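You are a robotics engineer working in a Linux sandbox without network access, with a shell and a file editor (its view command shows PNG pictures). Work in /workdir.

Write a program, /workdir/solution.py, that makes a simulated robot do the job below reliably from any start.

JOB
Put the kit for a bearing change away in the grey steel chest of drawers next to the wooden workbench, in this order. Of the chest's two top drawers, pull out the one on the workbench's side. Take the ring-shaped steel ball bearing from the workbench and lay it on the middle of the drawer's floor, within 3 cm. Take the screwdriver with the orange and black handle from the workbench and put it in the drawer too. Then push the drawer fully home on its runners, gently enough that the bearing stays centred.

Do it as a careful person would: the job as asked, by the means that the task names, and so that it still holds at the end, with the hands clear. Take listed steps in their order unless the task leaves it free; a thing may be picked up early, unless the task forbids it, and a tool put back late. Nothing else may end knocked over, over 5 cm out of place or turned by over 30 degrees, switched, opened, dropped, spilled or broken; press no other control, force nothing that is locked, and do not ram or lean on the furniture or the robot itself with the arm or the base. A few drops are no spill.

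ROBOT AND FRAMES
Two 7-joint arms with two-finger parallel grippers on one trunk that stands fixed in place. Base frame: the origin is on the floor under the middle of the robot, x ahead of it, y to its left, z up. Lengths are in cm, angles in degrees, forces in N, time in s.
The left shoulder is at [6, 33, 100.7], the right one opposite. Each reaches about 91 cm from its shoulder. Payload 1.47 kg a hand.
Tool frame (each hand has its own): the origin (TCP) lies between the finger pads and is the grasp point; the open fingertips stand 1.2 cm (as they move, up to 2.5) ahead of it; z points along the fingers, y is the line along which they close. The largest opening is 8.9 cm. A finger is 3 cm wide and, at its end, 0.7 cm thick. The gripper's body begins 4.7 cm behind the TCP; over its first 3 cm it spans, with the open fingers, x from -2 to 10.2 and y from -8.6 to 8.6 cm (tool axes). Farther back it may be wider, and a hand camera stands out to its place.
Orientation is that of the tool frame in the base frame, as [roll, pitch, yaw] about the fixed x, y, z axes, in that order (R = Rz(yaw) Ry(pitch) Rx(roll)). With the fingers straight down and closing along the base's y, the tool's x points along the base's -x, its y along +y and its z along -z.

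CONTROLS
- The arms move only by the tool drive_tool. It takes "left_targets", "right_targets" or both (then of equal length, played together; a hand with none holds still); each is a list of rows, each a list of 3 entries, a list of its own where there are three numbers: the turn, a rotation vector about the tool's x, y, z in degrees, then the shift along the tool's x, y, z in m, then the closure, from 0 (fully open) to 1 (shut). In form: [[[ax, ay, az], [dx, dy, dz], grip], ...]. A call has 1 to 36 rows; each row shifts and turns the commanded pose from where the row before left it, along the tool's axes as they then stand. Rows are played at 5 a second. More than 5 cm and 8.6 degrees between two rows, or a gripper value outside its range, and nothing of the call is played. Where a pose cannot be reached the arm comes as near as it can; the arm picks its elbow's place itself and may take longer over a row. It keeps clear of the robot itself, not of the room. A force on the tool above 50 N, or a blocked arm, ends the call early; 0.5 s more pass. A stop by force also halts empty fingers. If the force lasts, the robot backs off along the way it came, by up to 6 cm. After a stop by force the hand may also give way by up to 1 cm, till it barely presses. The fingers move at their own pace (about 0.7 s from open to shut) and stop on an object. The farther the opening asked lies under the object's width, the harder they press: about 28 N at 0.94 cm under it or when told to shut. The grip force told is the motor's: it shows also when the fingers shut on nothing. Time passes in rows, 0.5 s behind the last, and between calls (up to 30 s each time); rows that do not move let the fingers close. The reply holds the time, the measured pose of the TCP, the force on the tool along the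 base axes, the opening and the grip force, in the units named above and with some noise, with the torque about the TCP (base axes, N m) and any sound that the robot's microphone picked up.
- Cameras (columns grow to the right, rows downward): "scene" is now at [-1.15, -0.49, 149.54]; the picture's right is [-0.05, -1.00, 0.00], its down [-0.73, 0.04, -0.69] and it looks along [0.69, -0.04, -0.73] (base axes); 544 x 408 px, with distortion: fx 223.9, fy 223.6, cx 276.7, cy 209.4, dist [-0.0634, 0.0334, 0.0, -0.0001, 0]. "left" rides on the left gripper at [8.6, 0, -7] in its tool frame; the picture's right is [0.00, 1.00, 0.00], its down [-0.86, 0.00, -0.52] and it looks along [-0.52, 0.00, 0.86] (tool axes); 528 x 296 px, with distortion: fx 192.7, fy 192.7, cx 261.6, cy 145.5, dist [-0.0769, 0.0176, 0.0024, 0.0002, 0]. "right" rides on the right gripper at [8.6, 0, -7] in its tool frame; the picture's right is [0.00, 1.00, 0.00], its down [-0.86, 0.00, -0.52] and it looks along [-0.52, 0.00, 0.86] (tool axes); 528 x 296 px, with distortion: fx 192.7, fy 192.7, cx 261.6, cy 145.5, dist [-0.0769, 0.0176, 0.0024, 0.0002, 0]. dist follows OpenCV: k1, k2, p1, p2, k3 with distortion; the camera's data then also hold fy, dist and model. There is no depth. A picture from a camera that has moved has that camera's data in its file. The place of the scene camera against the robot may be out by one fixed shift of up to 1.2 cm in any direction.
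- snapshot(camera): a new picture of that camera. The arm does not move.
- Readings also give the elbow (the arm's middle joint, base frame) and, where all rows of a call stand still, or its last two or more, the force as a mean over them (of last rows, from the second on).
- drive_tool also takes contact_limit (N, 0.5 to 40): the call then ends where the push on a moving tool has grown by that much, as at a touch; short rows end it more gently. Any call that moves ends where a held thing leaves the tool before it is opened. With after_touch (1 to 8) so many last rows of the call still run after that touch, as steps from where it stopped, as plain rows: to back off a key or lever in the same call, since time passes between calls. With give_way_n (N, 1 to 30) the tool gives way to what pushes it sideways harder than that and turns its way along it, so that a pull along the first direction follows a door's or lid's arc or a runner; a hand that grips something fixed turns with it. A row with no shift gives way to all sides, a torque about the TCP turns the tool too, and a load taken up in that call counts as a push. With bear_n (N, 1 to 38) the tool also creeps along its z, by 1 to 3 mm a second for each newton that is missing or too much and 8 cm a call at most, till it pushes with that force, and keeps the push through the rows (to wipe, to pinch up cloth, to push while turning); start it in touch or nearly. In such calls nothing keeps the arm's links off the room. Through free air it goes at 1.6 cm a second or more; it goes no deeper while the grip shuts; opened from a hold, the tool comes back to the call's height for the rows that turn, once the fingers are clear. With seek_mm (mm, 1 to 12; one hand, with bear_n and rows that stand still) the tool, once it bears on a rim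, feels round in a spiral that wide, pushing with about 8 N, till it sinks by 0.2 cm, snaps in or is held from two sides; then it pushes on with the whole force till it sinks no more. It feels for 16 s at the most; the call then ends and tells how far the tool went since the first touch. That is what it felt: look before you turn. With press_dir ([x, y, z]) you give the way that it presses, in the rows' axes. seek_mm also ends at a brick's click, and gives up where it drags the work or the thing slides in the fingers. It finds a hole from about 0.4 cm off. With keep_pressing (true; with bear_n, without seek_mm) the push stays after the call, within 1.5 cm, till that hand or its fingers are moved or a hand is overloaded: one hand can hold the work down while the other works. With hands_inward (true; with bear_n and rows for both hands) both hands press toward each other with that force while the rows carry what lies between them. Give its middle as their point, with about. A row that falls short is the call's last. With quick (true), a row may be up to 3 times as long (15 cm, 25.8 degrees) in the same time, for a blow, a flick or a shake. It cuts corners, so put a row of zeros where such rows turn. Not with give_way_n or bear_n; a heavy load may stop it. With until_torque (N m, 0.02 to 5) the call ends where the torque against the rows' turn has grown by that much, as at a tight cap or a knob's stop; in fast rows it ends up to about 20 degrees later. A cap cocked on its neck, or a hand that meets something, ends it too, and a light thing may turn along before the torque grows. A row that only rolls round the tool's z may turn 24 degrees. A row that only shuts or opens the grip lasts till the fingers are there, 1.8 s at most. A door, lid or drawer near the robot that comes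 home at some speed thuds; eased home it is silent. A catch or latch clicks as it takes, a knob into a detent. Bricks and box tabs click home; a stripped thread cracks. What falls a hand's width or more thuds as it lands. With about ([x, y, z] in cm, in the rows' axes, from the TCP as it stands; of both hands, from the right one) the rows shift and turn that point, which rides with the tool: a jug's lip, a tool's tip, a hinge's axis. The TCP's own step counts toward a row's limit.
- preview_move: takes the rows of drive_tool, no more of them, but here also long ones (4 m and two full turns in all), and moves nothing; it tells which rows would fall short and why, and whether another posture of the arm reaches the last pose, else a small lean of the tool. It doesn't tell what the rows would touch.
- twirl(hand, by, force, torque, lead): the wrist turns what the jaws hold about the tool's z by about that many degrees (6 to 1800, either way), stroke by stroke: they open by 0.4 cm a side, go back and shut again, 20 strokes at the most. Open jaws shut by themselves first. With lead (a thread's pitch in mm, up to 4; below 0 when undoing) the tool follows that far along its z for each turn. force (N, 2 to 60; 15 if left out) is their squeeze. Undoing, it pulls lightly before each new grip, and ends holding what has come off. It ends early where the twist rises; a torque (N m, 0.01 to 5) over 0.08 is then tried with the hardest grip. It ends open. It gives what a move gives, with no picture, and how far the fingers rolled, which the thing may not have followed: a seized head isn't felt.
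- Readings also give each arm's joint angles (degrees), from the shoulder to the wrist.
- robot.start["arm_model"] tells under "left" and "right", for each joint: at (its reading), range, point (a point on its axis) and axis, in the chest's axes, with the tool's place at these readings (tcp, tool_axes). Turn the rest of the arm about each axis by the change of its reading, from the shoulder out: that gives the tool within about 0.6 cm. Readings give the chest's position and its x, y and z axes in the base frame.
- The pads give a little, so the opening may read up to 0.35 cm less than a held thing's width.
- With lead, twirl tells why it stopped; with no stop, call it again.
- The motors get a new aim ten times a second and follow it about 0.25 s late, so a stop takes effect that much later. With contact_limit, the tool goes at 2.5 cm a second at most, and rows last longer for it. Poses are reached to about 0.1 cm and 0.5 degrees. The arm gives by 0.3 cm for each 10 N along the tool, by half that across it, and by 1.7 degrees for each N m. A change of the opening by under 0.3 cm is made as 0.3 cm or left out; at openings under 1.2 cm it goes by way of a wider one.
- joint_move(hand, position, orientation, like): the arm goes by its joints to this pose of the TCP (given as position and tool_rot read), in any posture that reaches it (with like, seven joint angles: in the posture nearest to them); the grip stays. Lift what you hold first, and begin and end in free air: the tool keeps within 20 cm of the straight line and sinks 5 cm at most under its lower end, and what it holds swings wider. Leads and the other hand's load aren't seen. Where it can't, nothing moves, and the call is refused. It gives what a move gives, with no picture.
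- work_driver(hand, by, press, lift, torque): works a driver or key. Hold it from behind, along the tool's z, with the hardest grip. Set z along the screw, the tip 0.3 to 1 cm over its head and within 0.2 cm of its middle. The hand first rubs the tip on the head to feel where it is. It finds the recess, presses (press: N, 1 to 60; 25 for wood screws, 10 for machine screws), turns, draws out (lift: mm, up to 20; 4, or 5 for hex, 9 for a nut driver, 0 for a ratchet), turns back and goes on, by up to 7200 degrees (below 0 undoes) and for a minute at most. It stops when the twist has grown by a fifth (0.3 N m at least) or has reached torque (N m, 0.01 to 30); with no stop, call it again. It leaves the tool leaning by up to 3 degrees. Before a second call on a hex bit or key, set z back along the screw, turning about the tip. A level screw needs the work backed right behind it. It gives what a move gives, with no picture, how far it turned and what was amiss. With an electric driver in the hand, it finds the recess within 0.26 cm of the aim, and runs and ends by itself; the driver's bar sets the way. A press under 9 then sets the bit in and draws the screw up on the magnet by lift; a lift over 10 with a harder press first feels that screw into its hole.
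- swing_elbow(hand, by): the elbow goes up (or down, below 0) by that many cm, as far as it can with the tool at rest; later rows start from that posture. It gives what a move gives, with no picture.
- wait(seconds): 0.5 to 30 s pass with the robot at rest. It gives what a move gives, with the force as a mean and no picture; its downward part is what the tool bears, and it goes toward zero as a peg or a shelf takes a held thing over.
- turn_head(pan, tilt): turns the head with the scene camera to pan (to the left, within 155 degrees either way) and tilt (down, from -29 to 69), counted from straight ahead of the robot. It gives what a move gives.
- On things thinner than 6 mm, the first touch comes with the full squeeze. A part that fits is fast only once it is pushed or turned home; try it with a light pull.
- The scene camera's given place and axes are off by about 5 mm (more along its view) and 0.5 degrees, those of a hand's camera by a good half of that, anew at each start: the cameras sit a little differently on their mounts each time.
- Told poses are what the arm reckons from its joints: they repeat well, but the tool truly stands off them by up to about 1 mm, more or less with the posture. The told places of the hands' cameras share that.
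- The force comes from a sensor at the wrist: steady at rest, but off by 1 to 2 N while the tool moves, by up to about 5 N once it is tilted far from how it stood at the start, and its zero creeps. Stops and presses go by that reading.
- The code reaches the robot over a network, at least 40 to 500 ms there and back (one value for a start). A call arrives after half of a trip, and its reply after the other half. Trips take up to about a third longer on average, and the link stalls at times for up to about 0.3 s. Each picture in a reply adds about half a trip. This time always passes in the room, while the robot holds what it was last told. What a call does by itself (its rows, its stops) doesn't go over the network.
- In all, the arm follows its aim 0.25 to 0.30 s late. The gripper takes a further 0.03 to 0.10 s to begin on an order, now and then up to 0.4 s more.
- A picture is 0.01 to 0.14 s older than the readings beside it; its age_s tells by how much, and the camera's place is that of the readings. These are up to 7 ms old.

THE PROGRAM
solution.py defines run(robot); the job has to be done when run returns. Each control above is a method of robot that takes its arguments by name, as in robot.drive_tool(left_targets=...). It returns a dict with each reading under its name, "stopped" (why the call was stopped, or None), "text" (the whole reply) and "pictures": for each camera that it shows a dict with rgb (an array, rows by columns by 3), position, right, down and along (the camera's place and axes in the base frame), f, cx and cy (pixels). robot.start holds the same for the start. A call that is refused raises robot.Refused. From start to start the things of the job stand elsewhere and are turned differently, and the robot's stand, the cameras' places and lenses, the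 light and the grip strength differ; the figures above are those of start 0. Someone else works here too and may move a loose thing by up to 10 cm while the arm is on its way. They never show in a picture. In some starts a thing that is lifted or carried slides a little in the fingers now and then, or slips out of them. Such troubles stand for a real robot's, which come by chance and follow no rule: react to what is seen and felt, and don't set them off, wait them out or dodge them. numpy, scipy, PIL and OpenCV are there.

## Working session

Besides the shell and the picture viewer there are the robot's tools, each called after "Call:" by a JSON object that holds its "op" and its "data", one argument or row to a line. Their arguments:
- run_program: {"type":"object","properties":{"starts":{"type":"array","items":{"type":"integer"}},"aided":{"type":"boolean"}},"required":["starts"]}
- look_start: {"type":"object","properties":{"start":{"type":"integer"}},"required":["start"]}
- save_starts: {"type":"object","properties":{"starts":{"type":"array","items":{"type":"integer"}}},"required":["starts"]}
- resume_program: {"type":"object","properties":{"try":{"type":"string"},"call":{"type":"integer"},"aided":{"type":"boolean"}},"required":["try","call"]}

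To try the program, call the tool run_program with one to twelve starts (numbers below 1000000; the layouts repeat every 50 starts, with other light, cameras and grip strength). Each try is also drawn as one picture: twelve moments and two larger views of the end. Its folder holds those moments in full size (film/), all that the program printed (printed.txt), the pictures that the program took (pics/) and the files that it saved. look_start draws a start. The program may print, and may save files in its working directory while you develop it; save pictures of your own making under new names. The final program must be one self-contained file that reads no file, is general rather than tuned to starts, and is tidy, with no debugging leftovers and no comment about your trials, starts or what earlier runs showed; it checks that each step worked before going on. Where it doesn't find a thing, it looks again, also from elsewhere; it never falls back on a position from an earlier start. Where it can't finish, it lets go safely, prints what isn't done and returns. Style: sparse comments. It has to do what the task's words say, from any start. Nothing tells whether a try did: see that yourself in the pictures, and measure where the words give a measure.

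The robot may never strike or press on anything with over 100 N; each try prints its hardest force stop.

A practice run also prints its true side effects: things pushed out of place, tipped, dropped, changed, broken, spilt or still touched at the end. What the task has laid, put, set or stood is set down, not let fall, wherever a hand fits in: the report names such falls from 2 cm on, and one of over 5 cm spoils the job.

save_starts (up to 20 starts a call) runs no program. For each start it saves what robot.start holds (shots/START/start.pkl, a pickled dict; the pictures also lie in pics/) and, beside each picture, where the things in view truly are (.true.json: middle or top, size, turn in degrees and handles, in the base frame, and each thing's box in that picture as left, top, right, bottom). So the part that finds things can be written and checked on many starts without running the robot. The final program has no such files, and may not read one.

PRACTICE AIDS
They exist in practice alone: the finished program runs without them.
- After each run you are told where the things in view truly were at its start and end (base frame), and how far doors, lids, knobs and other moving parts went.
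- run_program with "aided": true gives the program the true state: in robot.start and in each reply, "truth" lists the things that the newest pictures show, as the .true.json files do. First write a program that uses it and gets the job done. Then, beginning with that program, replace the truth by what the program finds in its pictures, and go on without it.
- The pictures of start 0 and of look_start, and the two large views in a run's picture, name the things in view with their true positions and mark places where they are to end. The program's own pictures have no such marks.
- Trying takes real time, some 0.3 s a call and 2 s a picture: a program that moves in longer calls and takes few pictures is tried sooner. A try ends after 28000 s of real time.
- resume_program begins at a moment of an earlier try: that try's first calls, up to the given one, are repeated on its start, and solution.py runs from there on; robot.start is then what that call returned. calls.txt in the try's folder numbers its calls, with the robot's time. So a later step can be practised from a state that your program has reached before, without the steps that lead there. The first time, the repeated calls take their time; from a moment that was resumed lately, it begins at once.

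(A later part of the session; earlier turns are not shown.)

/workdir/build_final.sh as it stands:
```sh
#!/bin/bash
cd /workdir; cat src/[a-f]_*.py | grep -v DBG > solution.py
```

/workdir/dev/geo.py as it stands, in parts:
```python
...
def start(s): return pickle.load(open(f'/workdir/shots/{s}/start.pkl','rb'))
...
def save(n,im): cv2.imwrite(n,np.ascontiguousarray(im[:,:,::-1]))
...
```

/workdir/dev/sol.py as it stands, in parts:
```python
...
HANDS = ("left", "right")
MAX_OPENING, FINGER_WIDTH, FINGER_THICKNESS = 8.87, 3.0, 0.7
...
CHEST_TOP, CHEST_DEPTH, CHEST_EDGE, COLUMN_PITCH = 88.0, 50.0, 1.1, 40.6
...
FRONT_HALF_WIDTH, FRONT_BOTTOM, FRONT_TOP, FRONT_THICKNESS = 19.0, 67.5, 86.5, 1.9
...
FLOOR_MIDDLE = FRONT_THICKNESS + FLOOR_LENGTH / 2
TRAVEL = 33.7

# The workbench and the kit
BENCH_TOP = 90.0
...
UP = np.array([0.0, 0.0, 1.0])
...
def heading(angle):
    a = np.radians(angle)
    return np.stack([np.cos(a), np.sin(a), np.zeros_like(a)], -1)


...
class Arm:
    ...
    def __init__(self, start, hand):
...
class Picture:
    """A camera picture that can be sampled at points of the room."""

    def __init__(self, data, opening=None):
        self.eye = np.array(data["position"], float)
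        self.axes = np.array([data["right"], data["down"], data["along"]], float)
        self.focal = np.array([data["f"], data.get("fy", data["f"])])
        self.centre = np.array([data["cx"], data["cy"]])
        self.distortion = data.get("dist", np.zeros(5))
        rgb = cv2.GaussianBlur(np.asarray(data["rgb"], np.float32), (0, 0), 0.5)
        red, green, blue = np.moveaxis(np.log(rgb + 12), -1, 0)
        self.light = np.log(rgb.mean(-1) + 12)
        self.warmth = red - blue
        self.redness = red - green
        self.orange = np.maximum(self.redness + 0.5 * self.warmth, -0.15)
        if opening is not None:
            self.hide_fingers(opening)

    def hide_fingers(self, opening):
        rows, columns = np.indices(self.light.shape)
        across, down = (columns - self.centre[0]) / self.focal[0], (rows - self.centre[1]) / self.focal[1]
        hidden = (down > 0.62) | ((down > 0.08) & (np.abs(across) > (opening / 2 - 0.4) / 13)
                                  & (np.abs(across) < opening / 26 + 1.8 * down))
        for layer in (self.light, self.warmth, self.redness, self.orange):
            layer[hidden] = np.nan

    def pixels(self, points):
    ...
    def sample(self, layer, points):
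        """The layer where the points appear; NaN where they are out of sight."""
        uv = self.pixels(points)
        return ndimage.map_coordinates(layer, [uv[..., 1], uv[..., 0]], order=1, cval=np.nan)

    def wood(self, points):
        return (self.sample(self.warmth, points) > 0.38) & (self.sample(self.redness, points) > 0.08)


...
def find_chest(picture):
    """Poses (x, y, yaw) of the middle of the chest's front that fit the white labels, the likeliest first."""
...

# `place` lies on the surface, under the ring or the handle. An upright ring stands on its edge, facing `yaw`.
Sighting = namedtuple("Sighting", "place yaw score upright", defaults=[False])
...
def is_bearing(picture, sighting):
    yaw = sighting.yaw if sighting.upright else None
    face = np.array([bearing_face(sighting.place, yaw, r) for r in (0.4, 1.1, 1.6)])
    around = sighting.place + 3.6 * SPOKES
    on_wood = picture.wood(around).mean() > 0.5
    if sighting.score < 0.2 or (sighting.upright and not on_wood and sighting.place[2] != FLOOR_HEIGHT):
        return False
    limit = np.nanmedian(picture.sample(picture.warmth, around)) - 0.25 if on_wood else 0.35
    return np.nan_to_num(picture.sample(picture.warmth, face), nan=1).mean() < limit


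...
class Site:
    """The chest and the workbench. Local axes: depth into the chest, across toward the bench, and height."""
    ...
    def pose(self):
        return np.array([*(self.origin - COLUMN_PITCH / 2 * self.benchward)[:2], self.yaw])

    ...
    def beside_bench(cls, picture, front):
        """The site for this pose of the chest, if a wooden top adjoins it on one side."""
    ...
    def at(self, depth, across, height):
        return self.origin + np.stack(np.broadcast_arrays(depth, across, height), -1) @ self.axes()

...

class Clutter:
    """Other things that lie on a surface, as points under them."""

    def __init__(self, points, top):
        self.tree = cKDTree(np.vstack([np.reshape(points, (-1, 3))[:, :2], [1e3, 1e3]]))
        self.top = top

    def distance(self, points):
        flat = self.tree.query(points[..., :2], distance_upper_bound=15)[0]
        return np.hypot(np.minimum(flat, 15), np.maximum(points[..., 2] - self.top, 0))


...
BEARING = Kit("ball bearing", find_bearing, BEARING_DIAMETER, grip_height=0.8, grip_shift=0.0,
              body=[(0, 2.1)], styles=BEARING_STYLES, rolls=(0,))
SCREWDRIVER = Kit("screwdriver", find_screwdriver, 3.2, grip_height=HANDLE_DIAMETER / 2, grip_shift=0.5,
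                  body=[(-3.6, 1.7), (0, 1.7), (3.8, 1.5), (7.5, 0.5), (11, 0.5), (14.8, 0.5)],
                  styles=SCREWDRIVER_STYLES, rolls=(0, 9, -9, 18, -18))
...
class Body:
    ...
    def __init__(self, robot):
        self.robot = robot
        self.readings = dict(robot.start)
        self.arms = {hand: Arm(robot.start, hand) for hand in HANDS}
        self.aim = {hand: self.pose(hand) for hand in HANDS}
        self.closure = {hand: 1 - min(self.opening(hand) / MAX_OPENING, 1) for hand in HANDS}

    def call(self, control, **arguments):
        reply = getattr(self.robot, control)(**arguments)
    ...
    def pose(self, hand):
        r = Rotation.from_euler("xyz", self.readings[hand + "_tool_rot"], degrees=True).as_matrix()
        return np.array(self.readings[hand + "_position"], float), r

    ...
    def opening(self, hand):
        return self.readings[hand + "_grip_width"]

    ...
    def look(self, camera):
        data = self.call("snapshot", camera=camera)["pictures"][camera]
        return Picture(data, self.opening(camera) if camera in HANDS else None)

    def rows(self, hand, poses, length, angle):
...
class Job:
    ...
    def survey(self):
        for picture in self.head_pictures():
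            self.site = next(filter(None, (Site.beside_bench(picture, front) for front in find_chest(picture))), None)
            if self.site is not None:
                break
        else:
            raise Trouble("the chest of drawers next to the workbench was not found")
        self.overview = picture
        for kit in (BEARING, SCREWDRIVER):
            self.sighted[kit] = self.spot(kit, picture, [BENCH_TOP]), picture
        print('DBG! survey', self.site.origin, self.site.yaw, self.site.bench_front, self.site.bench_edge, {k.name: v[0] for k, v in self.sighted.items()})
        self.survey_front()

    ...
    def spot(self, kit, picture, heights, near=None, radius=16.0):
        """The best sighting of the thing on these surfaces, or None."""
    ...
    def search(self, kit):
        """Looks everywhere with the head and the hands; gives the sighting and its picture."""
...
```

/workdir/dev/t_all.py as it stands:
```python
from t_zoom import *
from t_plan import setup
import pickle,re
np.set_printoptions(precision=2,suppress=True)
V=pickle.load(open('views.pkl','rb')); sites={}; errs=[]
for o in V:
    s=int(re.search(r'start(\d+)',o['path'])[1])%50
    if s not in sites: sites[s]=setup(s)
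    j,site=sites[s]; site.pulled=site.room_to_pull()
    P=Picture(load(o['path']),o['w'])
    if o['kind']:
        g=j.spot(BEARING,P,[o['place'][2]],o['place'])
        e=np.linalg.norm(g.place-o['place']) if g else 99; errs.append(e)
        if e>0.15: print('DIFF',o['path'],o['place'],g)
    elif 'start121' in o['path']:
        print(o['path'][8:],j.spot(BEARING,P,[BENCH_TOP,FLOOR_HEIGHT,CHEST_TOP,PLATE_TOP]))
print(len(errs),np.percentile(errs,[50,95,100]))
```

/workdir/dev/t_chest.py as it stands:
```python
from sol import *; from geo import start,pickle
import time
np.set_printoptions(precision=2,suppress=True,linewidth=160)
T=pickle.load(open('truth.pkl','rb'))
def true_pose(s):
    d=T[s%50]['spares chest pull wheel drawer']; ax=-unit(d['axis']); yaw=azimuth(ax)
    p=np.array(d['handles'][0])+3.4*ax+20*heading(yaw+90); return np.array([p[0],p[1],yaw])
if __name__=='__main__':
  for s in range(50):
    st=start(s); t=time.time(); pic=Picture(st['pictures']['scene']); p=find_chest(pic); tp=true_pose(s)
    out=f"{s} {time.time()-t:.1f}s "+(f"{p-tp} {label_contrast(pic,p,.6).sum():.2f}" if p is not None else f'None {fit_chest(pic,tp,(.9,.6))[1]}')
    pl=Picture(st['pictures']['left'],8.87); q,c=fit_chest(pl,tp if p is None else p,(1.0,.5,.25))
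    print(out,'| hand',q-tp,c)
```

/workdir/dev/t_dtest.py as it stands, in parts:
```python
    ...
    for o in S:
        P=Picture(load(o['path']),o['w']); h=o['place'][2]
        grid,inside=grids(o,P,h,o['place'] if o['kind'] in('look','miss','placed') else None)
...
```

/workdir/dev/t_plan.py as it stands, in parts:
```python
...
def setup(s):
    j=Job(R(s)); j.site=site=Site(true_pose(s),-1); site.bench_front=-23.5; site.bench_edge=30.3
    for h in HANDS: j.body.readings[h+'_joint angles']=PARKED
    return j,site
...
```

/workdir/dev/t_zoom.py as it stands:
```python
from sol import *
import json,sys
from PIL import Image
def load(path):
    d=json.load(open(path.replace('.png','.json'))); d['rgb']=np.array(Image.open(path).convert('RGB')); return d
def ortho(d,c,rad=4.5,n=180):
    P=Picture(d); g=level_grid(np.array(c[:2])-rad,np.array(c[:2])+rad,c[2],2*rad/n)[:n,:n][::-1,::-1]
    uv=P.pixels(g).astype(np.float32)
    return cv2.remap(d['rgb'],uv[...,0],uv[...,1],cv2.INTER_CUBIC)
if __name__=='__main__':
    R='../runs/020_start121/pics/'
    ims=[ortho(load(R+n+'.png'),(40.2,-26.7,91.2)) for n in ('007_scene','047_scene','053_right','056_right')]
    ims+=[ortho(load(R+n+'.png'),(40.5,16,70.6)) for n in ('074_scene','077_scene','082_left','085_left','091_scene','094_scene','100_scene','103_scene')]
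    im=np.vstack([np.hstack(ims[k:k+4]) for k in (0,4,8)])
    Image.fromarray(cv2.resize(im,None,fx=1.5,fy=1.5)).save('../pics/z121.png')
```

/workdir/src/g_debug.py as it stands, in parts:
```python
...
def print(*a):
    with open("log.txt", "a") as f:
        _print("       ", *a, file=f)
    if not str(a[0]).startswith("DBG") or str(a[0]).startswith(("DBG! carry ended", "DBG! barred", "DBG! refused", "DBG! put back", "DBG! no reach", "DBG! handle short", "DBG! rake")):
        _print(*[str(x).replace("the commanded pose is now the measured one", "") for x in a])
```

```bash
cd /workdir/dev && export OMP_NUM_THREADS=1 OPENBLAS_NUM_THREADS=1 && cat > t_cast4.py <<'EOF'
from t_plan import *
import os
np.set_printoptions(precision=2,suppress=True,linewidth=200)
R=np.load('cast.npy'); out={}
for row in R:
    s=int(row[0]); st=start(s); site=Site(true_pose(s),-1)
    d,a=np.meshgrid(np.arange(3,9,1.),np.arange(-55,15,1.),indexing='ij'); top=site.at(d,a,CHEST_TOP).reshape(-1,3)
    z,a=np.meshgrid(np.arange(70,86,2.),np.arange(-55,15,1.),indexing='ij'); front=site.at(0,a,z).reshape(-1,3)
    d,a=np.meshgrid(np.arange(3,40,2.),np.arange(4,19,1.),indexing='ij'); top2=site.at(d,a,CHEST_TOP).reshape(-1,3)
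    for k,cam in enumerate(('scene','right','left')):
        P=Picture(st['pictures'][cam],None if cam=='scene' else 8.87); w,r,tw,tr=row[1+4*k:5+4*k]
        for n,pts in (('top',top),('front',front),('both',np.vstack([top,front])),('top2',top2)):
            W,Rd=P.sample(P.warmth,pts),P.sample(P.redness,pts)
            for q in (25,50):
                e=np.nanpercentile(W,q),np.nanpercentile(Rd,q)
                out.setdefault((cam,n,q),[]).append((w-e[0],r-e[1],e[0],e[1],np.isfinite(W).mean()))
for k,v in out.items():
    v=np.array(v); print(k,np.isfinite(v[:,0]).sum(),'std',np.nanstd(v[:,:2],0).round(3),'w',np.nanpercentile(v[:,0],[0,2,50,98,100]),'r',np.nanpercentile(v[:,1],[0,2,50,98,100]),'est',np.nanmedian(v[:,2:4],0),'seen',v[:,4].min().round(2), R[np.nanargmin(v[:,0]),0])
EOF
python t_cast4.py 2>&1 | grep -v -i warn
```

```text
  return _nanquantile_unchecked(
('scene', 'top', 25) 130 std [0.03 0.02] w [0.49 0.58 0.66 0.69 0.7 ] r [0.24 0.28 0.32 0.34 0.34] est [-0.13 -0.09] seen 0.84 22.0
('scene', 'top', 50) 130 std [0.05 0.02] w [0.42 0.53 0.64 0.68 0.69] r [0.2  0.24 0.3  0.33 0.33] est [-0.11 -0.08] seen 0.84 22.0
('scene', 'front', 25) 130 std [0.02 0.01] w [0.54 0.64 0.69 0.7  0.71] r [0.3  0.35 0.37 0.39 0.4 ] est [-0.17 -0.15] seen 0.93 22.0
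('scene', 'front', 50) 130 std [0.02 0.01] w [0.54 0.63 0.68 0.7  0.71] r [0.3  0.34 0.37 0.38 0.39] est [-0.16 -0.15] seen 0.93 22.0
('scene', 'both', 25) 130 std [0.02 0.01] w [0.54 0.63 0.68 0.7  0.71] r [0.3  0.34 0.37 0.38 0.39] est [-0.17 -0.15] seen 0.89 22.0
('scene', 'both', 50) 130 std [0.02 0.02] w [0.51 0.61 0.67 0.69 0.7 ] r [0.27 0.3  0.35 0.37 0.37] est [-0.15 -0.13] seen 0.89 22.0
('scene', 'top2', 25) 130 std [0.02 0.01] w [0.52 0.61 0.66 0.68 0.68] r [0.25 0.29 0.31 0.32 0.33] est [-0.14 -0.09] seen 1.0 22.0
('scene', 'top2', 50) 130 std [0.02 0.01] w [0.51 0.58 0.65 0.67 0.68] r [0.24 0.28 0.31 0.32 0.32] est [-0.14 -0.09] seen 1.0 22.0
('right', 'top', 25) 130 std [0.04 0.03] w [0.53 0.56 0.69 0.71 0.72] r [0.23 0.26 0.34 0.36 0.36] est [-0.12 -0.09] seen 0.15 1072.0
('right', 'top', 50) 130 std [0.05 0.03] w [0.49 0.51 0.68 0.7  0.71] r [0.22 0.23 0.33 0.35 0.35] est [-0.1  -0.08] seen 0.15 1039.0
('right', 'front', 25) 130 std [0.01 0.02] w [0.68 0.69 0.71 0.73 0.74] r [0.37 0.38 0.41 0.46 0.47] est [-0.17 -0.17] seen 0.53 1022.0
('right', 'front', 50) 130 std [0.01 0.02] w [0.67 0.68 0.71 0.72 0.73] r [0.36 0.37 0.4  0.44 0.46] est [-0.16 -0.16] seen 0.53 1022.0
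('right', 'both', 25) 130 std [0.01 0.02] w [0.67 0.69 0.71 0.73 0.73] r [0.37 0.37 0.4  0.45 0.46] est [-0.17 -0.17] seen 0.37 1022.0
('right', 'both', 50) 130 std [0.01 0.01] w [0.67 0.68 0.7  0.72 0.72] r [0.36 0.36 0.39 0.42 0.44] est [-0.16 -0.15] seen 0.37 1022.0
('right', 'top2', 25) 128 std [0.02 0.01] w [0.54 0.65 0.68 0.7  0.7 ] r [0.26 0.31 0.32 0.33 0.34] est [-0.13 -0.09] seen 0.0 1065.0
('right', 'top2', 50) 128 std [0.02 0.01] w [0.54 0.64 0.68 0.69 0.7 ] r [0.25 0.3  0.32 0.33 0.33] est [-0.12 -0.09] seen 0.0 1065.0
('left', 'top', 25) 119 std [0.04 0.02] w [0.36 0.59 0.66 0.7  0.71] r [0.17 0.28 0.32 0.34 0.34] est [-0.13 -0.09] seen 0.31 9.0
('left', 'top', 50) 119 std [0.04 0.02] w [0.35 0.53 0.64 0.68 0.7 ] r [0.17 0.24 0.31 0.33 0.33] est [-0.11 -0.08] seen 0.31 9.0
('left', 'front', 25) 119 std [0.03 0.02] w [0.38 0.64 0.69 0.72 0.72] r [0.23 0.36 0.38 0.4  0.41] est [-0.16 -0.16] seen 0.49 9.0
('left', 'front', 50) 119 std [0.03 0.02] w [0.38 0.63 0.68 0.71 0.71] r [0.22 0.35 0.37 0.39 0.39] est [-0.16 -0.15] seen 0.49 9.0
('left', 'both', 25) 119 std [0.03 0.02] w [0.38 0.63 0.68 0.71 0.72] r [0.23 0.36 0.38 0.39 0.4 ] est [-0.16 -0.15] seen 0.43 9.0
('left', 'both', 50) 119 std [0.03 0.01] w [0.37 0.62 0.67 0.7  0.71] r [0.21 0.34 0.36 0.37 0.37] est [-0.15 -0.13] seen 0.43 9.0
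('left', 'top2', 25) 119 std [0.03 0.01] w [0.35 0.61 0.65 0.68 0.69] r [0.16 0.3  0.31 0.33 0.33] est [-0.13 -0.09] seen 0.11 9.0
('left', 'top2', 50) 119 std [0.03 0.01] w [0.34 0.61 0.65 0.67 0.68] r [0.16 0.3  0.31 0.32 0.32] est [-0.13 -0.09] seen 0.11 9.0
```

```bash
cd /workdir && python - <<'EOF'
import re
def sub(path,a,b):
    s=open(path).read(); assert s.count(a)==1,(path,a,s.count(a)); open(path,'w').write(s.replace(a,b))
sub('src/a_head.py','TRAVEL = 33.7\n','TRAVEL = 33.7\nPAINT_TINT = (-0.16, -0.15)  # warmth and redness of its grey\n')
sub('src/c_vision.py','''    def __init__(self, data, opening=None):
''','''    def __init__(self, data, opening=None, cast=(0.0, 0.0)):
''')
sub('src/c_vision.py','''        self.warmth = red - blue
        self.redness = red - green
        self.orange = np.maximum(self.redness + 0.5 * self.warmth, -0.15)
        if opening is not None:
            self.hide_fingers(opening)
''','''        self.tints = red - blue, red - green
        if opening is not None:
            self.hide_fingers(opening)
        self.remove_cast(cast)

    def remove_cast(self, cast):
        self.warmth, self.redness = (tint - offset for tint, offset in zip(self.tints, cast))
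        self.orange = np.maximum(self.redness + 0.5 * self.warmth, -0.15)
''')
sub('src/c_vision.py','for layer in (self.light, self.warmth, self.redness, self.orange):','for layer in (self.light, *self.tints):')
sub('src/c_vision.py','(self.sample(self.warmth, points) > 0.38) & (self.sample(self.redness, points) > 0.08)','(self.sample(self.warmth, points) > 0.3) & (self.sample(self.redness, points) > 0.07)')
sub('src/c_vision.py','''# `place` lies on the surface''','''def colour_cast(picture, pose):
    """How far the camera's colours are off, going by the grey fronts of the top drawers."""
    across, height = np.meshgrid(np.arange(-35, 35), np.arange(FRONT_BOTTOM + 2, FRONT_TOP, 2))
    points = [pose[0], pose[1], 0] + across[..., None] * heading(pose[2] + 90) + height[..., None] * UP
    tints = np.array([picture.sample(tint, points).ravel() for tint in picture.tints])
    return np.nanmedian(tints, 1) - PAINT_TINT if np.isfinite(tints).mean() > 0.2 else np.zeros(2)


# `place` lies on the surface''')
sub('src/c_vision.py','''    limit = np.nanmedian(picture.sample(picture.warmth, around)) - 0.25 if on_wood else 0.35
''','''    limit = max(np.nanmedian(picture.sample(picture.warmth, around)) - 0.25, 0.13) if on_wood else 0.35
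''')
sub('src/d_site.py','''class Clutter:
''','''def find_site(picture):
    """The chest with the bench beside it, or None. Rids the picture of its colour cast on the way."""
    for front in find_chest(picture):
        picture.remove_cast(colour_cast(picture, front))
        site = Site.beside_bench(picture, front)
        if site is not None:
            return site
    return None


class Clutter:
''')
sub('src/f_job.py','''        self.closure = {hand: 1 - min(self.opening(hand) / MAX_OPENING, 1) for hand in HANDS}
''','''        self.closure = {hand: 1 - min(self.opening(hand) / MAX_OPENING, 1) for hand in HANDS}
        self.casts = {camera: np.zeros(2) for camera in ("scene", *HANDS)}
''')
sub('src/f_job.py','''        return Picture(data, self.opening(camera) if camera in HANDS else None)
''','''        return Picture(data, self.opening(camera) if camera in HANDS else None, self.casts[camera])
''')
sub('src/f_job.py','''            self.site = next(filter(None, (Site.beside_bench(picture, front) for front in find_chest(picture))), None)
''','''            self.site = find_site(picture)
''')
sub('src/f_job.py','''        self.overview = picture
''','''        self.overview = picture
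        pictures = {hand: Picture(self.body.robot.start["pictures"][hand], MAX_OPENING) for hand in HANDS}
        self.body.casts = {camera: colour_cast(view, self.site.pose())
                           for camera, view in {"scene": picture, **pictures}.items()}
''')
EOF
./build.sh; cd dev; export OMP_NUM_THREADS=1 OPENBLAS_NUM_THREADS=1
cat > t_site.py <<'EOF'
import sol, final_v1 as old
from t_zoom import *
from t_chest import true_pose
import glob,re
np.set_printoptions(precision=2,suppress=True,linewidth=220)
k=int(sys.argv[1])
for run in sorted(glob.glob('../runs/0[12][0-9]_*'))[k::2]:
    s=int(re.search(r'start(\d+)',run)[1]); ps=sorted(glob.glob(run+'/pics/*scene.png'))
    if len(ps)<2 or run[8:11]<'017' : continue
    d=load(ps[1]); P=Picture(d); site=find_site(P); Q=old.Picture(d)
    o=next(filter(None,(old.Site.beside_bench(Q,f) for f in old.find_chest(Q))),None)
    print(run[8:],ps[1][-13:-10],site and (site.bench_front,site.bench_edge,(site.pose()-true_pose(s)).round(1),colour_cast(P,site.pose())),'old',o and (o.bench_front,o.bench_edge),flush=True)
EOF
(python t_site.py 0 > /tmp/s0.txt &  python t_site.py 1 > /tmp/s1.txt; wait); cat /tmp/s0.txt /tmp/s1.txt | sed 's/np.float64//g; s/array//g' | sort
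```

```text
017_start10 007 ((-24.5), (31.0), ([1.7, 0.3, 0.4]), ([-0.09, -0.02])) old ((-24.5), (31.5))
017_start2 007 ((-24.5), (30.5), ([0. , 1.5, 0.2]), ([-0.01,  0.01])) old ((-24.0), (30.5))
017_start26 007 ((-24.0), (30.5), ([-0.5,  1. ,  0.6]), ([0.12, 0.07])) old ((-24.0), (30.5))
017_start30 014 ((-24.0), (31.0), ([0.4, 1.4, 0.2]), ([0.11, 0.07])) old ((-24.5), (31.0))
017_start33 007 ((-23.5), (30.0), ([-0.1, -0.4,  0.1]), ([0.12, 0.05])) old ((-24.0), (29.5))
017_start36 008 ((-24.0), (30.5), ([0.2, 0.6, 0.5]), ([-0.03, -0.  ])) old ((-23.5), (31.0))
017_start40 007 ((-23.5), (27.5), ([ 0.6, -0.5,  0.4]), ([-0.01,  0.02])) old ((-23.5), (28.0))
017_start5 007 ((-24.0), (30.5), ([ 2.1,  0.5, -0.6]), ([-0.02, -0.02])) old ((-24.0), (31.0))
018_start26 007 ((-24.0), (30.5), ([-0.6,  1. ,  0.7]), ([0.12, 0.07])) old ((-24.0), (30.0))
018_start33 007 ((-23.5), (30.0), ([-0.2, -0.3, -0.1]), ([0.12, 0.05])) old ((-23.5), (29.5))
018_start36 008 ((-24.0), (30.5), ([0.2, 0.6, 0.5]), ([-0.03, -0.  ])) old ((-23.5), (31.0))
019_start104 007 ((-23.5), (30.0), ([ 0.6, -0.1, -0. ]), ([0.  , 0.02])) old ((-23.5), (30.5))
019_start106 007 ((-23.5), (31.0), ([ 0.4,  0.6, -0.2]), ([-0.07, -0.03])) old ((-23.5), (31.0))
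019_start108 007 ((-23.5), (30.5), ([ 0.8,  0.6, -0. ]), ([-0.07, -0.04])) old ((-23.5), (31.0))
019_start109 007 ((-23.5), (30.0), ([ 0.1,  1.4, -0.3]), ([0.1 , 0.04])) old ((-23.5), (30.0))
019_start111 007 ((-24.0), (30.5), ([-0.7,  0.8,  0.4]), ([0.01, 0.02])) old ((-24.0), (30.5))
019_start113 007 ((-24.0), (31.0), ([0.6, 1.9, 0.6]), ([-0.03, -0.  ])) old ((-24.0), (31.0))
020_start114 007 ((-24.5), (31.0), ([2. , 0.9, 0.3]), ([0.03, 0.  ])) old ((-24.5), (31.5))
020_start115 007 ((-24.0), (30.5), ([1. , 1. , 0.3]), ([-0.01,  0.01])) old ((-24.0), (31.0))
020_start116 007 ((-23.5), (30.5), ([0.2, 0.4, 0.2]), ([0.01, 0.  ])) old ((-23.5), (30.5))
020_start117 008 ((-24.5), (31.0), ([1.5, 1.8, 0.3]), ([0.03, 0.02])) old ((-24.0), (31.5))
020_start118 007 ((-24.5), (31.0), ([0.8, 1.8, 0.2]), ([0.02, 0.01])) old ((-24.5), (31.0))
020_start119 008 ((-24.5), (30.5), ([ 1.6,  1.4, -0.3]), ([-0.02,  0.01])) old ((-24.5), (31.0))
020_start120 006 ((-24.0), (30.0), ([0.8, 1.4, 0.1]), ([0.01, 0.02])) old ((-24.0), (30.5))
020_start121 007 ((-24.0), (30.5), ([-0.5,  0.7,  0.3]), ([-0.16, -0.08])) old ((-23.5), (32.0))
020_start123 007 ((-24.0), (31.0), ([1.2, 1.4, 0.1]), ([-0.03, -0.  ])) old ((-24.0), (31.5))
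020_start124 008 ((-23.5), (30.5), ([-0.1, -0.3, -0.2]), ([0.02, 0.02])) old ((-23.5), (30.5))
021_start21 007 ((-24.5), (31.0), ([1.1, 1.5, 0.3]), ([0.04, 0.01])) old ((-24.5), (31.0))
021_start4 007 ((-24.0), (30.5), ([ 0.7,  1.9, -0.2]), ([ 0.03, -0.01])) old ((-24.0), (31.0))
021_start9 008 ((-25.0), (31.0), ([2. , 1.3, 0.4]), ([-0.03, -0.  ])) old ((-24.5), (31.5))
022_start16 007 ((-23.0), (30.0), ([-0.6,  1.5, -0.5]), ([-0.04, -0.01])) old ((-23.0), (30.5))
022_start21 007 ((-24.5), (31.0), ([1.1, 1.5, 0.3]), ([0.04, 0.01])) old ((-24.5), (31.0))
022_start4 007 ((-24.0), (31.0), ([ 0.7,  1.9, -0.1]), ([ 0.03, -0.01])) old ((-24.0), (31.0))
023_start25 007 ((-24.5), (30.0), ([1.9, 0.1, 0.6]), ([-0.02,  0.  ])) old ((-24.5), (30.0))
023_start28 007 ((-23.5), (30.0), ([ 0.6, -1. , -0.3]), ([0.01, 0.01])) old ((-23.5), (30.5))
023_start29 007 ((-23.5), (30.0), ([ 0. , -0.9, -0.3]), ([0.09, 0.05])) old ((-23.5), (30.0))
024_start28 007 ((-23.5), (30.0), ([ 0.6, -1. , -0.3]), ([0.01, 0.01])) old ((-23.5), (30.5))
024_start29 007 ((-23.5), (30.0), ([ 0. , -0.9, -0.3]), ([0.09, 0.05])) old ((-23.5), (30.0))
024_start31 014 ((-24.5), (32.0), ([1.7, 2. , 0.4]), ([0.04, 0.02])) old ((-24.5), (32.0))
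025_start32 007 ((-24.0), (31.0), ([0.5, 1.6, 0.5]), ([0.13, 0.08])) old ((-24.5), (31.0))
025_start34 006 ((-23.5), (31.0), ([-0. ,  1.3, -0.1]), ([-0.01, -0.01])) old ((-23.5), (31.0))
025_start35 007 ((-23.0), (30.5), ([-0.7,  0.6, -0.7]), ([0.12, 0.07])) old ((-23.5), (30.5))
027_start37 015 ((-24.0), (30.0), ([ 0.5,  1.1, -0.2]), ([0.07, 0.06])) old ((-24.0), (30.0))
027_start38 011 ((-24.0), (30.0), ([ 1.2, -0.2, -0.3]), ([0.03, 0.03])) old ((-24.0), (30.5))
028_start131 012 ((-23.5), (30.5), ([-0.5,  0.2,  0.1]), ([0.05, 0.03])) old ((-23.5), (31.0))
028_start134 011 ((-24.0), (30.5), ([ 1.2,  1.2, -0.3]), ([-0.05, -0.04])) old ((-23.5), (31.0))
028_start139 008 ((-23.5), (30.0), ([ 0.2,  1. , -0.2]), ([0., 0.])) old ((-23.5), (30.5))
028_start141 011 ((-24.0), (30.5), ([ 0.4,  1.4, -0.5]), ([0.09, 0.05])) old ((-24.0), (30.5))
028_start142 008 ((-24.0), (30.5), ([-0.4,  0.3,  0.4]), ([0.  , 0.01])) old ((-24.0), (30.5))
028_start143 012 ((-24.0), (31.5), ([ 1.5,  2.1, -0.1]), ([-0.06, -0.02])) old ((-24.0), (31.5))
028_start144 015 ((-24.5), (30.5), ([0.1, 2.1, 0.5]), ([-0.  , -0.01])) old ((-24.5), (31.0))
028_start146 014 ((-24.0), (30.0), ([-1.3,  0.3,  0.6]), ([-0.04, -0.01])) old ((-24.0), (30.5))
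028_start147 015 ((-24.0), (30.5), ([ 0.4,  0.8, -0.2]), ([-0.02, -0.02])) old ((-23.5), (30.5))
028_start148 011 ((-24.5), (30.5), ([1. , 1.2, 0.6]), ([0.04, 0.03])) old ((-24.5), (31.0))
028_start149 015 ((-24.0), (30.0), ([-0.7, -1.2,  0.1]), ([ 0.03, -0.  ])) old ((-24.0), (30.0))
028_start178 011 ((-24.0), (30.5), ([0.3, 0.1, 0.5]), ([0.07, 0.05])) old ((-24.0), (30.5))
029_start150 014 ((-23.5), (30.5), ([ 0.2,  0.6, -0.3]), ([0.04, 0.05])) old ((-23.5), (30.5))
029_start151 012 ((-24.0), (31.0), ([ 2.2,  2.1, -0.4]), ([-0., -0.])) old ((-24.0), (31.0))
029_start152 014 ((-24.0), (30.0), ([-0.9,  0.8,  0.4]), ([-0.06, -0.  ])) old ((-23.5), (30.5))
029_start153 010 ((-23.0), (30.0), ([-0.8,  0.4, -0. ]), ([0.06, 0.07])) old ((-23.0), (30.0))
029_start155 011 ((-24.5), (31.0), ([1.6, 1.1, 0. ]), ([0.05, 0.02])) old ((-24.5), (31.0))
029_start157 011 ((-23.5), (30.0), ([-0.4,  0.9, -0.1]), ([ 0.  , -0.01])) old ((-23.5), (30.0))
029_start160 011 ((-24.0), (30.5), ([1.2, 0.9, 0.2]), ([-0.03, -0.02])) old ((-23.5), (30.5))
029_start162 011 ((-24.0), (28.0), ([1.1, 0.7, 0.5]), ([-0.21, -0.09])) old None
029_start171 008 ((-24.5), (30.5), ([ 1., -0.,  0.]), ([0.02, 0.03])) old ((-24.5), (30.5))
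029_start172 009 ((-25.0), (31.0), ([0.5, 2. , 0.1]), ([-0.11, -0.04])) old ((-24.5), (31.5))
029_start176 011 ((-24.0), (30.0), ([0.6, 0.3, 0.3]), ([-0.04, -0.02])) old ((-23.5), (30.5))
029_start180 010 ((-24.5), (31.0), ([1.2, 0. , 0. ]), ([0.  , 0.01])) old ((-24.0), (31.0))
```

```bash
cd /workdir/dev && export OMP_NUM_THREADS=1 OPENBLAS_NUM_THREADS=1 && grep -c remove_cast sol.py && cat > t_bal.py <<'EOF'
import final_v1 as old
from t_plan import *
import os,json
np.set_printoptions(precision=2,suppress=True,linewidth=200)
k=int(sys.argv[1]); out=[]
for s in [s for s in sorted(map(int,os.listdir('../shots'))) if s>100][k::2]:
    j,site=setup(s); st=start(s)
    for cam in ('scene','right'):
        d=st['pictures'][cam]; op=None if cam=='scene' else 8.87
        tr={t['name']:t for t in json.load(open(f'../shots/{s}/pics/000_{cam}.true.json'))['things']}
        P=Picture(d,op); P.remove_cast(colour_cast(P,site.pose())); Q=old.Picture(d,op)
        for kit,okit,name in ((BEARING,old.BEARING,'ball bearing'),(SCREWDRIVER,old.SCREWDRIVER,'cross screwdriver')):
            truth=T[s%50][name]; c=np.array(truth['centre'][:2] if kit is BEARING else truth['handles'][0][:2])
            r=[]
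            for kk,pic in ((kit,P),(okit,Q)):
                g=j.spot(kk,pic,[BENCH_TOP]); r.append('none' if g is None else 'ok' if np.linalg.norm(g.place[:2]-c)<3.2 and not g.upright else 'WRONG')
            out.append((s,cam,name,name in tr,*r))
pickle.dump(out,open(f'/tmp/bal{k}.pkl','wb'))
EOF
(timeout 560 python t_bal.py 0 & timeout 560 python t_bal.py 1; wait); python - <<'EOF'
import pickle,collections
o=pickle.load(open('/tmp/bal0.pkl','rb'))+pickle.load(open('/tmp/bal1.pkl','rb'))
for k,v in sorted(collections.Counter(x[1:] for x in o).items()): print(k,v)
print([x for x in o if x[4]!=x[5] or x[4]=='WRONG'])
EOF
```

```text
3
('right', 'ball bearing', True, 'none', 'none') 7
('right', 'ball bearing', True, 'ok', 'ok') 73
('right', 'cross screwdriver', True, 'none', 'none') 43
('right', 'cross screwdriver', True, 'ok', 'ok') 37
('scene', 'ball bearing', True, 'none', 'none') 11
('scene', 'ball bearing', True, 'ok', 'ok') 69
('scene', 'cross screwdriver', True, 'WRONG', 'WRONG') 1
('scene', 'cross screwdriver', True, 'none', 'none') 25
('scene', 'cross screwdriver', True, 'ok', 'ok') 54
[(1070, 'scene', 'cross screwdriver', True, 'WRONG', 'WRONG')]
```

```bash
cd /workdir/dev && export OMP_NUM_THREADS=1 OPENBLAS_NUM_THREADS=1 && cat > castof.py <<'EOF'
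from t_zoom import *
from t_chest import true_pose
import re,os,functools
@functools.cache
def _c(folder,cam):
    s=int(re.search(r'start(\d+)',folder)[1]); p=f'{folder}/000_{cam}.png'
    if s<50: p=f'../shots/{s}/pics/000_{cam}.png'
    return colour_cast(Picture(load(p),None if cam=='scene' else 8.87),true_pose(s))
def cast_of(path): return _c(os.path.dirname(path),path[:-4].split('_')[-1])
EOF
sed "s/Picture(load(o\['path'\]),o\['w'\])/Picture(load(o['path']),o['w'],cast_of(o['path']))/; 1a from castof import cast_of" t_all.py > t_all2.py
sed "s/Picture(load(o\['path'\]),o\['w'\])/Picture(load(o['path']),o['w'],cast_of(o['path']))/; 1a from castof import cast_of" t_dtest.py > t_dtest2.py
(timeout 500 python t_all2.py > /tmp/a.txt 2>&1 & timeout 500 python t_dtest2.py pos > /tmp/b.txt 2>&1; wait); cat /tmp/a.txt /tmp/b.txt
python - <<'EOF'
from t_plan import *
from PIL import Image
j,site=setup(1070); d=start(1070)['pictures']['scene']; P=Picture(d); P.remove_cast(colour_cast(P,site.pose()))
g=j.spot(SCREWDRIVER,P,[BENCH_TOP]); print(np.round(g.place,1).tolist(),g.yaw,g.score,T[20]['cross screwdriver'])
uv=P.pixels(g.place+1.5*UP); im=cv2.resize(np.array(d['rgb']),None,fx=2,fy=2,interpolation=cv2.INTER_CUBIC); cv2.circle(im,tuple(map(int,2*uv)),14,(255,0,255),1)
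Image.fromarray(im).save('../pics/z1070.png')
EOF
```

```text
DIFF ../runs/019_start113/pics/054_right.png [ 46.71 -15.96  90.  ] Sighting(place=array([ 46.57, -16.2 ,  90.  ]), yaw=0.0, score=0.8061519813537598, upright=False)
020_start121/pics/012_left.png None
020_start121/pics/047_scene.png Sighting(place=array([ 39.86, -27.38,  90.  ]), yaw=0.0, score=0.5660563707351685, upright=False)
020_start121/pics/074_scene.png Sighting(place=array([39.71, 16.04, 69.4 ]), yaw=0.0, score=0.3215996325016022, upright=False)
020_start121/pics/077_scene.png Sighting(place=array([39.69, 16.12, 69.4 ]), yaw=0.0, score=0.3944041132926941, upright=False)
020_start121/pics/082_left.png Sighting(place=array([40.12, 15.57, 69.4 ]), yaw=0.0, score=0.587185263633728, upright=False)
020_start121/pics/085_left.png Sighting(place=array([40.03, 15.48, 69.4 ]), yaw=0.0, score=0.514400839805603, upright=False)
020_start121/pics/091_scene.png Sighting(place=array([39.9 , 15.93, 69.4 ]), yaw=0.0, score=0.25092813372612, upright=False)
020_start121/pics/094_scene.png Sighting(place=array([39.92, 16.16, 69.4 ]), yaw=0.0, score=0.25504401326179504, upright=False)
020_start121/pics/097_scene.png Sighting(place=array([39.71, 16.41, 69.4 ]), yaw=0.0, score=0.47268152236938477, upright=False)
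020_start121/pics/100_scene.png Sighting(place=array([40.01, 15.68, 69.4 ]), yaw=0.0, score=0.3244378864765167, upright=False)
020_start121/pics/103_scene.png Sighting(place=array([39.56, 15.94, 69.4 ]), yaw=0.0, score=0.4124186336994171, upright=False)
020_start121/pics/107_right.png None
020_start121/pics/112_right.png None
020_start121/pics/117_right.png None
020_start121/pics/130_right.png None
182 [0.   0.01 0.28]
017_start10/pics/082_right.png miss 90.0 None 99 99
017_start33/pics/167_scene.png search 90.0 0.6 0.03 0.0
020_start115/pics/092_right.png miss 90.0 0.89 1.66 0.1
020_start119/pics/081_right.png miss 90.0 None 99 99
020_start119/pics/094_right.png miss 90.0 0.82 0.68 0.6
020_start119/pics/107_right.png miss 90.0 0.82 0.68 0.5
020_start123/pics/007_scene.png survey 90.0 0.81 0.1 8.3
023_start25/pics/310_right.png look 69.4 0.67 8.9 160.1
023_start28/pics/079_right.png miss 90.0 0.65 2.16 3.4
023_start28/pics/093_right.png miss 90.0 0.68 2.24 4.0
023_start28/pics/222_right.png miss 69.4 0.6 1.5 1.0
023_start28/pics/236_right.png miss 69.4 0.65 1.52 0.9
023_start28/pics/251_left.png miss 69.4 0.69 1.3 0.7
023_start28/pics/266_left.png miss 69.4 0.69 1.24 0.8
023_start28/pics/338_right.png miss 69.4 0.58 1.34 1.0
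023_start28/pics/360_right.png miss 69.4 0.59 1.36 1.0
023_start28/pics/380_left.png look 69.4 0.59 7.67 20.5
023_start28/pics/391_right.png look 69.4 None 99 99
023_start28/pics/396_right.png miss 69.4 0.61 1.58 0.9
023_start28/pics/410_right.png miss 69.4 0.61 1.51 1.0
023_start28/pics/423_right.png miss 69.4 0.64 1.51 0.9
023_start28/pics/437_left.png miss 69.4 0.69 1.26 0.7
023_start28/pics/451_left.png miss 69.4 0.69 1.26 0.9
023_start28/pics/522_right.png miss 69.4 0.58 1.34 1.1
023_start28/pics/543_right.png miss 69.4 0.61 1.33 1.0
023_start29/pics/163_left.png look 69.4 0.77 9.37 177.4
023_start29/pics/176_left.png look 69.4 None 99 99
023_start29/pics/449_left.png look 69.4 0.71 2.5 32.0
[[  0.     0.     0.  ]
 [  0.62   0.     0.01]
 [  0.75   0.01   0.06]
 [  0.85   1.34   0.96]
 [  0.89  99.   177.37]] 153.7362334728241
[72.4, -47.1, 90.0] 94.45688610469188 0.7261868064916038 {'name': 'cross screwdriver', 'centre': [68.9, -40.6, 91.5], 'size': [20.4, 3.4, 3.1], 'yaw': 92.0, 'tilt': 0, 'foot_top_z': [90.0, 93.1], 'handles': [[69.1, -46.3, 91.5]], 'box': [355, 147, 417, 160]}
```

View /workdir/pics/z1070.png

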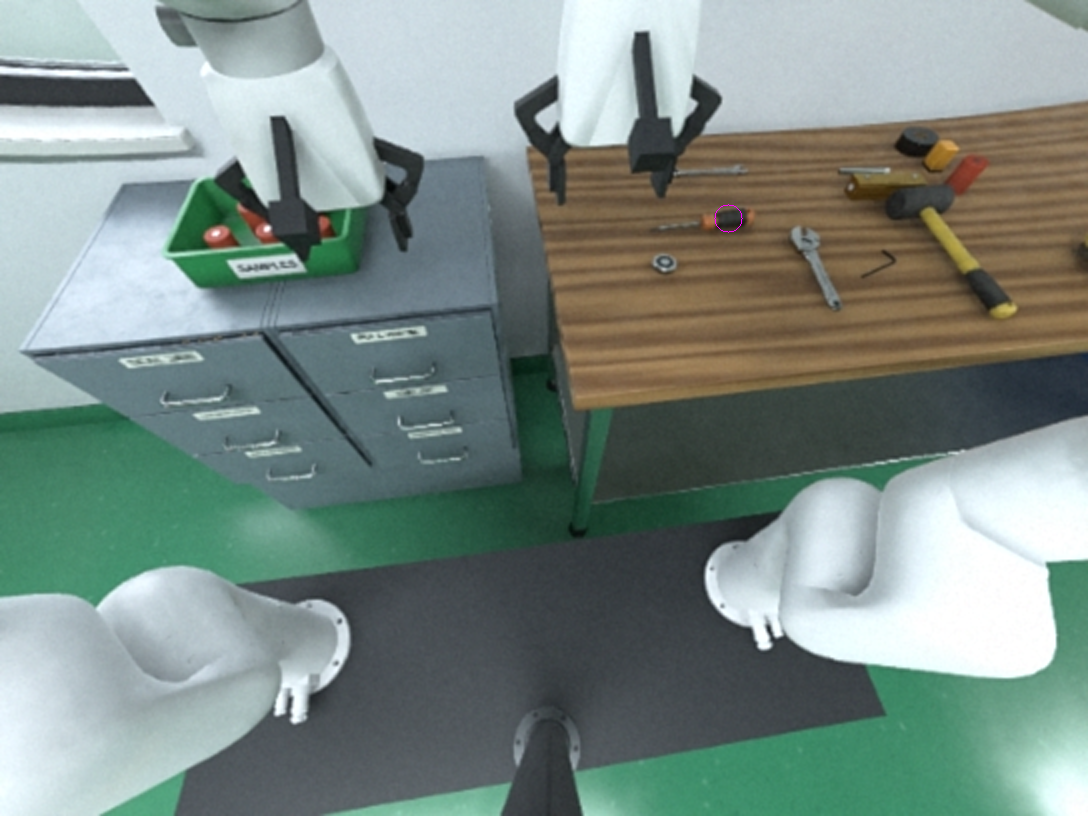

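```bash
cd /workdir && ./build_final.sh && md5sum solution.py && cp solution.py dev/final_v2.py && diff dev/final_v1.py solution.py; awk 'length>120' solution.py | wc -l; grep -c DBG solution.py; cd dev; export OMP_NUM_THREADS=1 OPENBLAS_NUM_THREADS=1; sed '1a from final_v1 import Picture, find_screwdriver' t_dtest.py > t_dtest1.py; timeout 500 python t_dtest1.py pos > /tmp/c.txt 2>&1; diff /tmp/c.txt /tmp/b.txt
```

```text
63d7dbf2c16110fbfa26d3e782804a35  solution.py
29a30
> PAINT_TINT = (-0.16, -0.15)  # warmth and redness of its grey
231c232
<     def __init__(self, data, opening=None):
---
>     def __init__(self, data, opening=None, cast=(0.0, 0.0)):
240,242c241
<         self.warmth = red - blue
<         self.redness = red - green
<         self.orange = np.maximum(self.redness + 0.5 * self.warmth, -0.15)
---
>         self.tints = red - blue, red - green
244a244,248
>         self.remove_cast(cast)
> 
>     def remove_cast(self, cast):
>         self.warmth, self.redness = (tint - offset for tint, offset in zip(self.tints, cast))
>         self.orange = np.maximum(self.redness + 0.5 * self.warmth, -0.15)
251c255
<         for layer in (self.light, self.warmth, self.redness, self.orange):
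---
>         for layer in (self.light, *self.tints):
270c274
<         return (self.sample(self.warmth, points) > 0.38) & (self.sample(self.redness, points) > 0.08)
---
>         return (self.sample(self.warmth, points) > 0.3) & (self.sample(self.redness, points) > 0.07)
343a348,355
> def colour_cast(picture, pose):
>     """How far the camera's colours are off, going by the grey fronts of the top drawers."""
>     across, height = np.meshgrid(np.arange(-35, 35), np.arange(FRONT_BOTTOM + 2, FRONT_TOP, 2))
>     points = [pose[0], pose[1], 0] + across[..., None] * heading(pose[2] + 90) + height[..., None] * UP
>     tints = np.array([picture.sample(tint, points).ravel() for tint in picture.tints])
>     return np.nanmedian(tints, 1) - PAINT_TINT if np.isfinite(tints).mean() > 0.2 else np.zeros(2)
> 
> 
416c428
<     limit = np.nanmedian(picture.sample(picture.warmth, around)) - 0.25 if on_wood else 0.35
---
>     limit = max(np.nanmedian(picture.sample(picture.warmth, around)) - 0.25, 0.13) if on_wood else 0.35
605a618,627
> def find_site(picture):
>     """The chest with the bench beside it, or None. Rids the picture of its colour cast on the way."""
>     for front in find_chest(picture):
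>         picture.remove_cast(colour_cast(picture, front))
>         site = Site.beside_bench(picture, front)
>         if site is not None:
>             return site
>     return None
> 
> 
893a916
>         self.casts = {camera: np.zeros(2) for camera in ("scene", *HANDS)}
915c938
<         return Picture(data, self.opening(camera) if camera in HANDS else None)
---
>         return Picture(data, self.opening(camera) if camera in HANDS else None, self.casts[camera])
1069c1092
<             self.site = next(filter(None, (Site.beside_bench(picture, front) for front in find_chest(picture))), None)
---
>             self.site = find_site(picture)
1074a1098,1100
>         pictures = {hand: Picture(self.body.robot.start["pictures"][hand], MAX_OPENING) for hand in HANDS}
>         self.body.casts = {camera: colour_cast(view, self.site.pose())
>                            for camera, view in {"scene": picture, **pictures}.items()}
0
0
8c8
< 023_start25/pics/310_right.png look 69.4 0.66 8.84 160.0
---
> 023_start25/pics/310_right.png look 69.4 0.67 8.9 160.1
13,16c13,16
< 023_start28/pics/251_left.png miss 69.4 0.68 1.3 0.7
< 023_start28/pics/266_left.png miss 69.4 0.68 1.24 0.8
< 023_start28/pics/338_right.png miss 69.4 0.58 1.34 0.9
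< 023_start28/pics/360_right.png miss 69.4 0.59 1.35 1.0
---
> 023_start28/pics/251_left.png miss 69.4 0.69 1.3 0.7
> 023_start28/pics/266_left.png miss 69.4 0.69 1.24 0.8
> 023_start28/pics/338_right.png miss 69.4 0.58 1.34 1.0
> 023_start28/pics/360_right.png miss 69.4 0.59 1.36 1.0
23c23
< 023_start28/pics/451_left.png miss 69.4 0.69 1.27 0.8
---
> 023_start28/pics/451_left.png miss 69.4 0.69 1.26 0.9
26c26
< 023_start29/pics/163_left.png look 69.4 0.78 9.37 177.3
---
> 023_start29/pics/163_left.png look 69.4 0.77 9.37 177.4
28c28
< 023_start29/pics/449_left.png look 69.4 0.72 2.5 32.0
---
> 023_start29/pics/449_left.png look 69.4 0.71 2.5 32.0
33c33
<  [  0.89  99.   177.34]] 152.736674785614
---
>  [  0.89  99.   177.37]] 153.7362334728241
```

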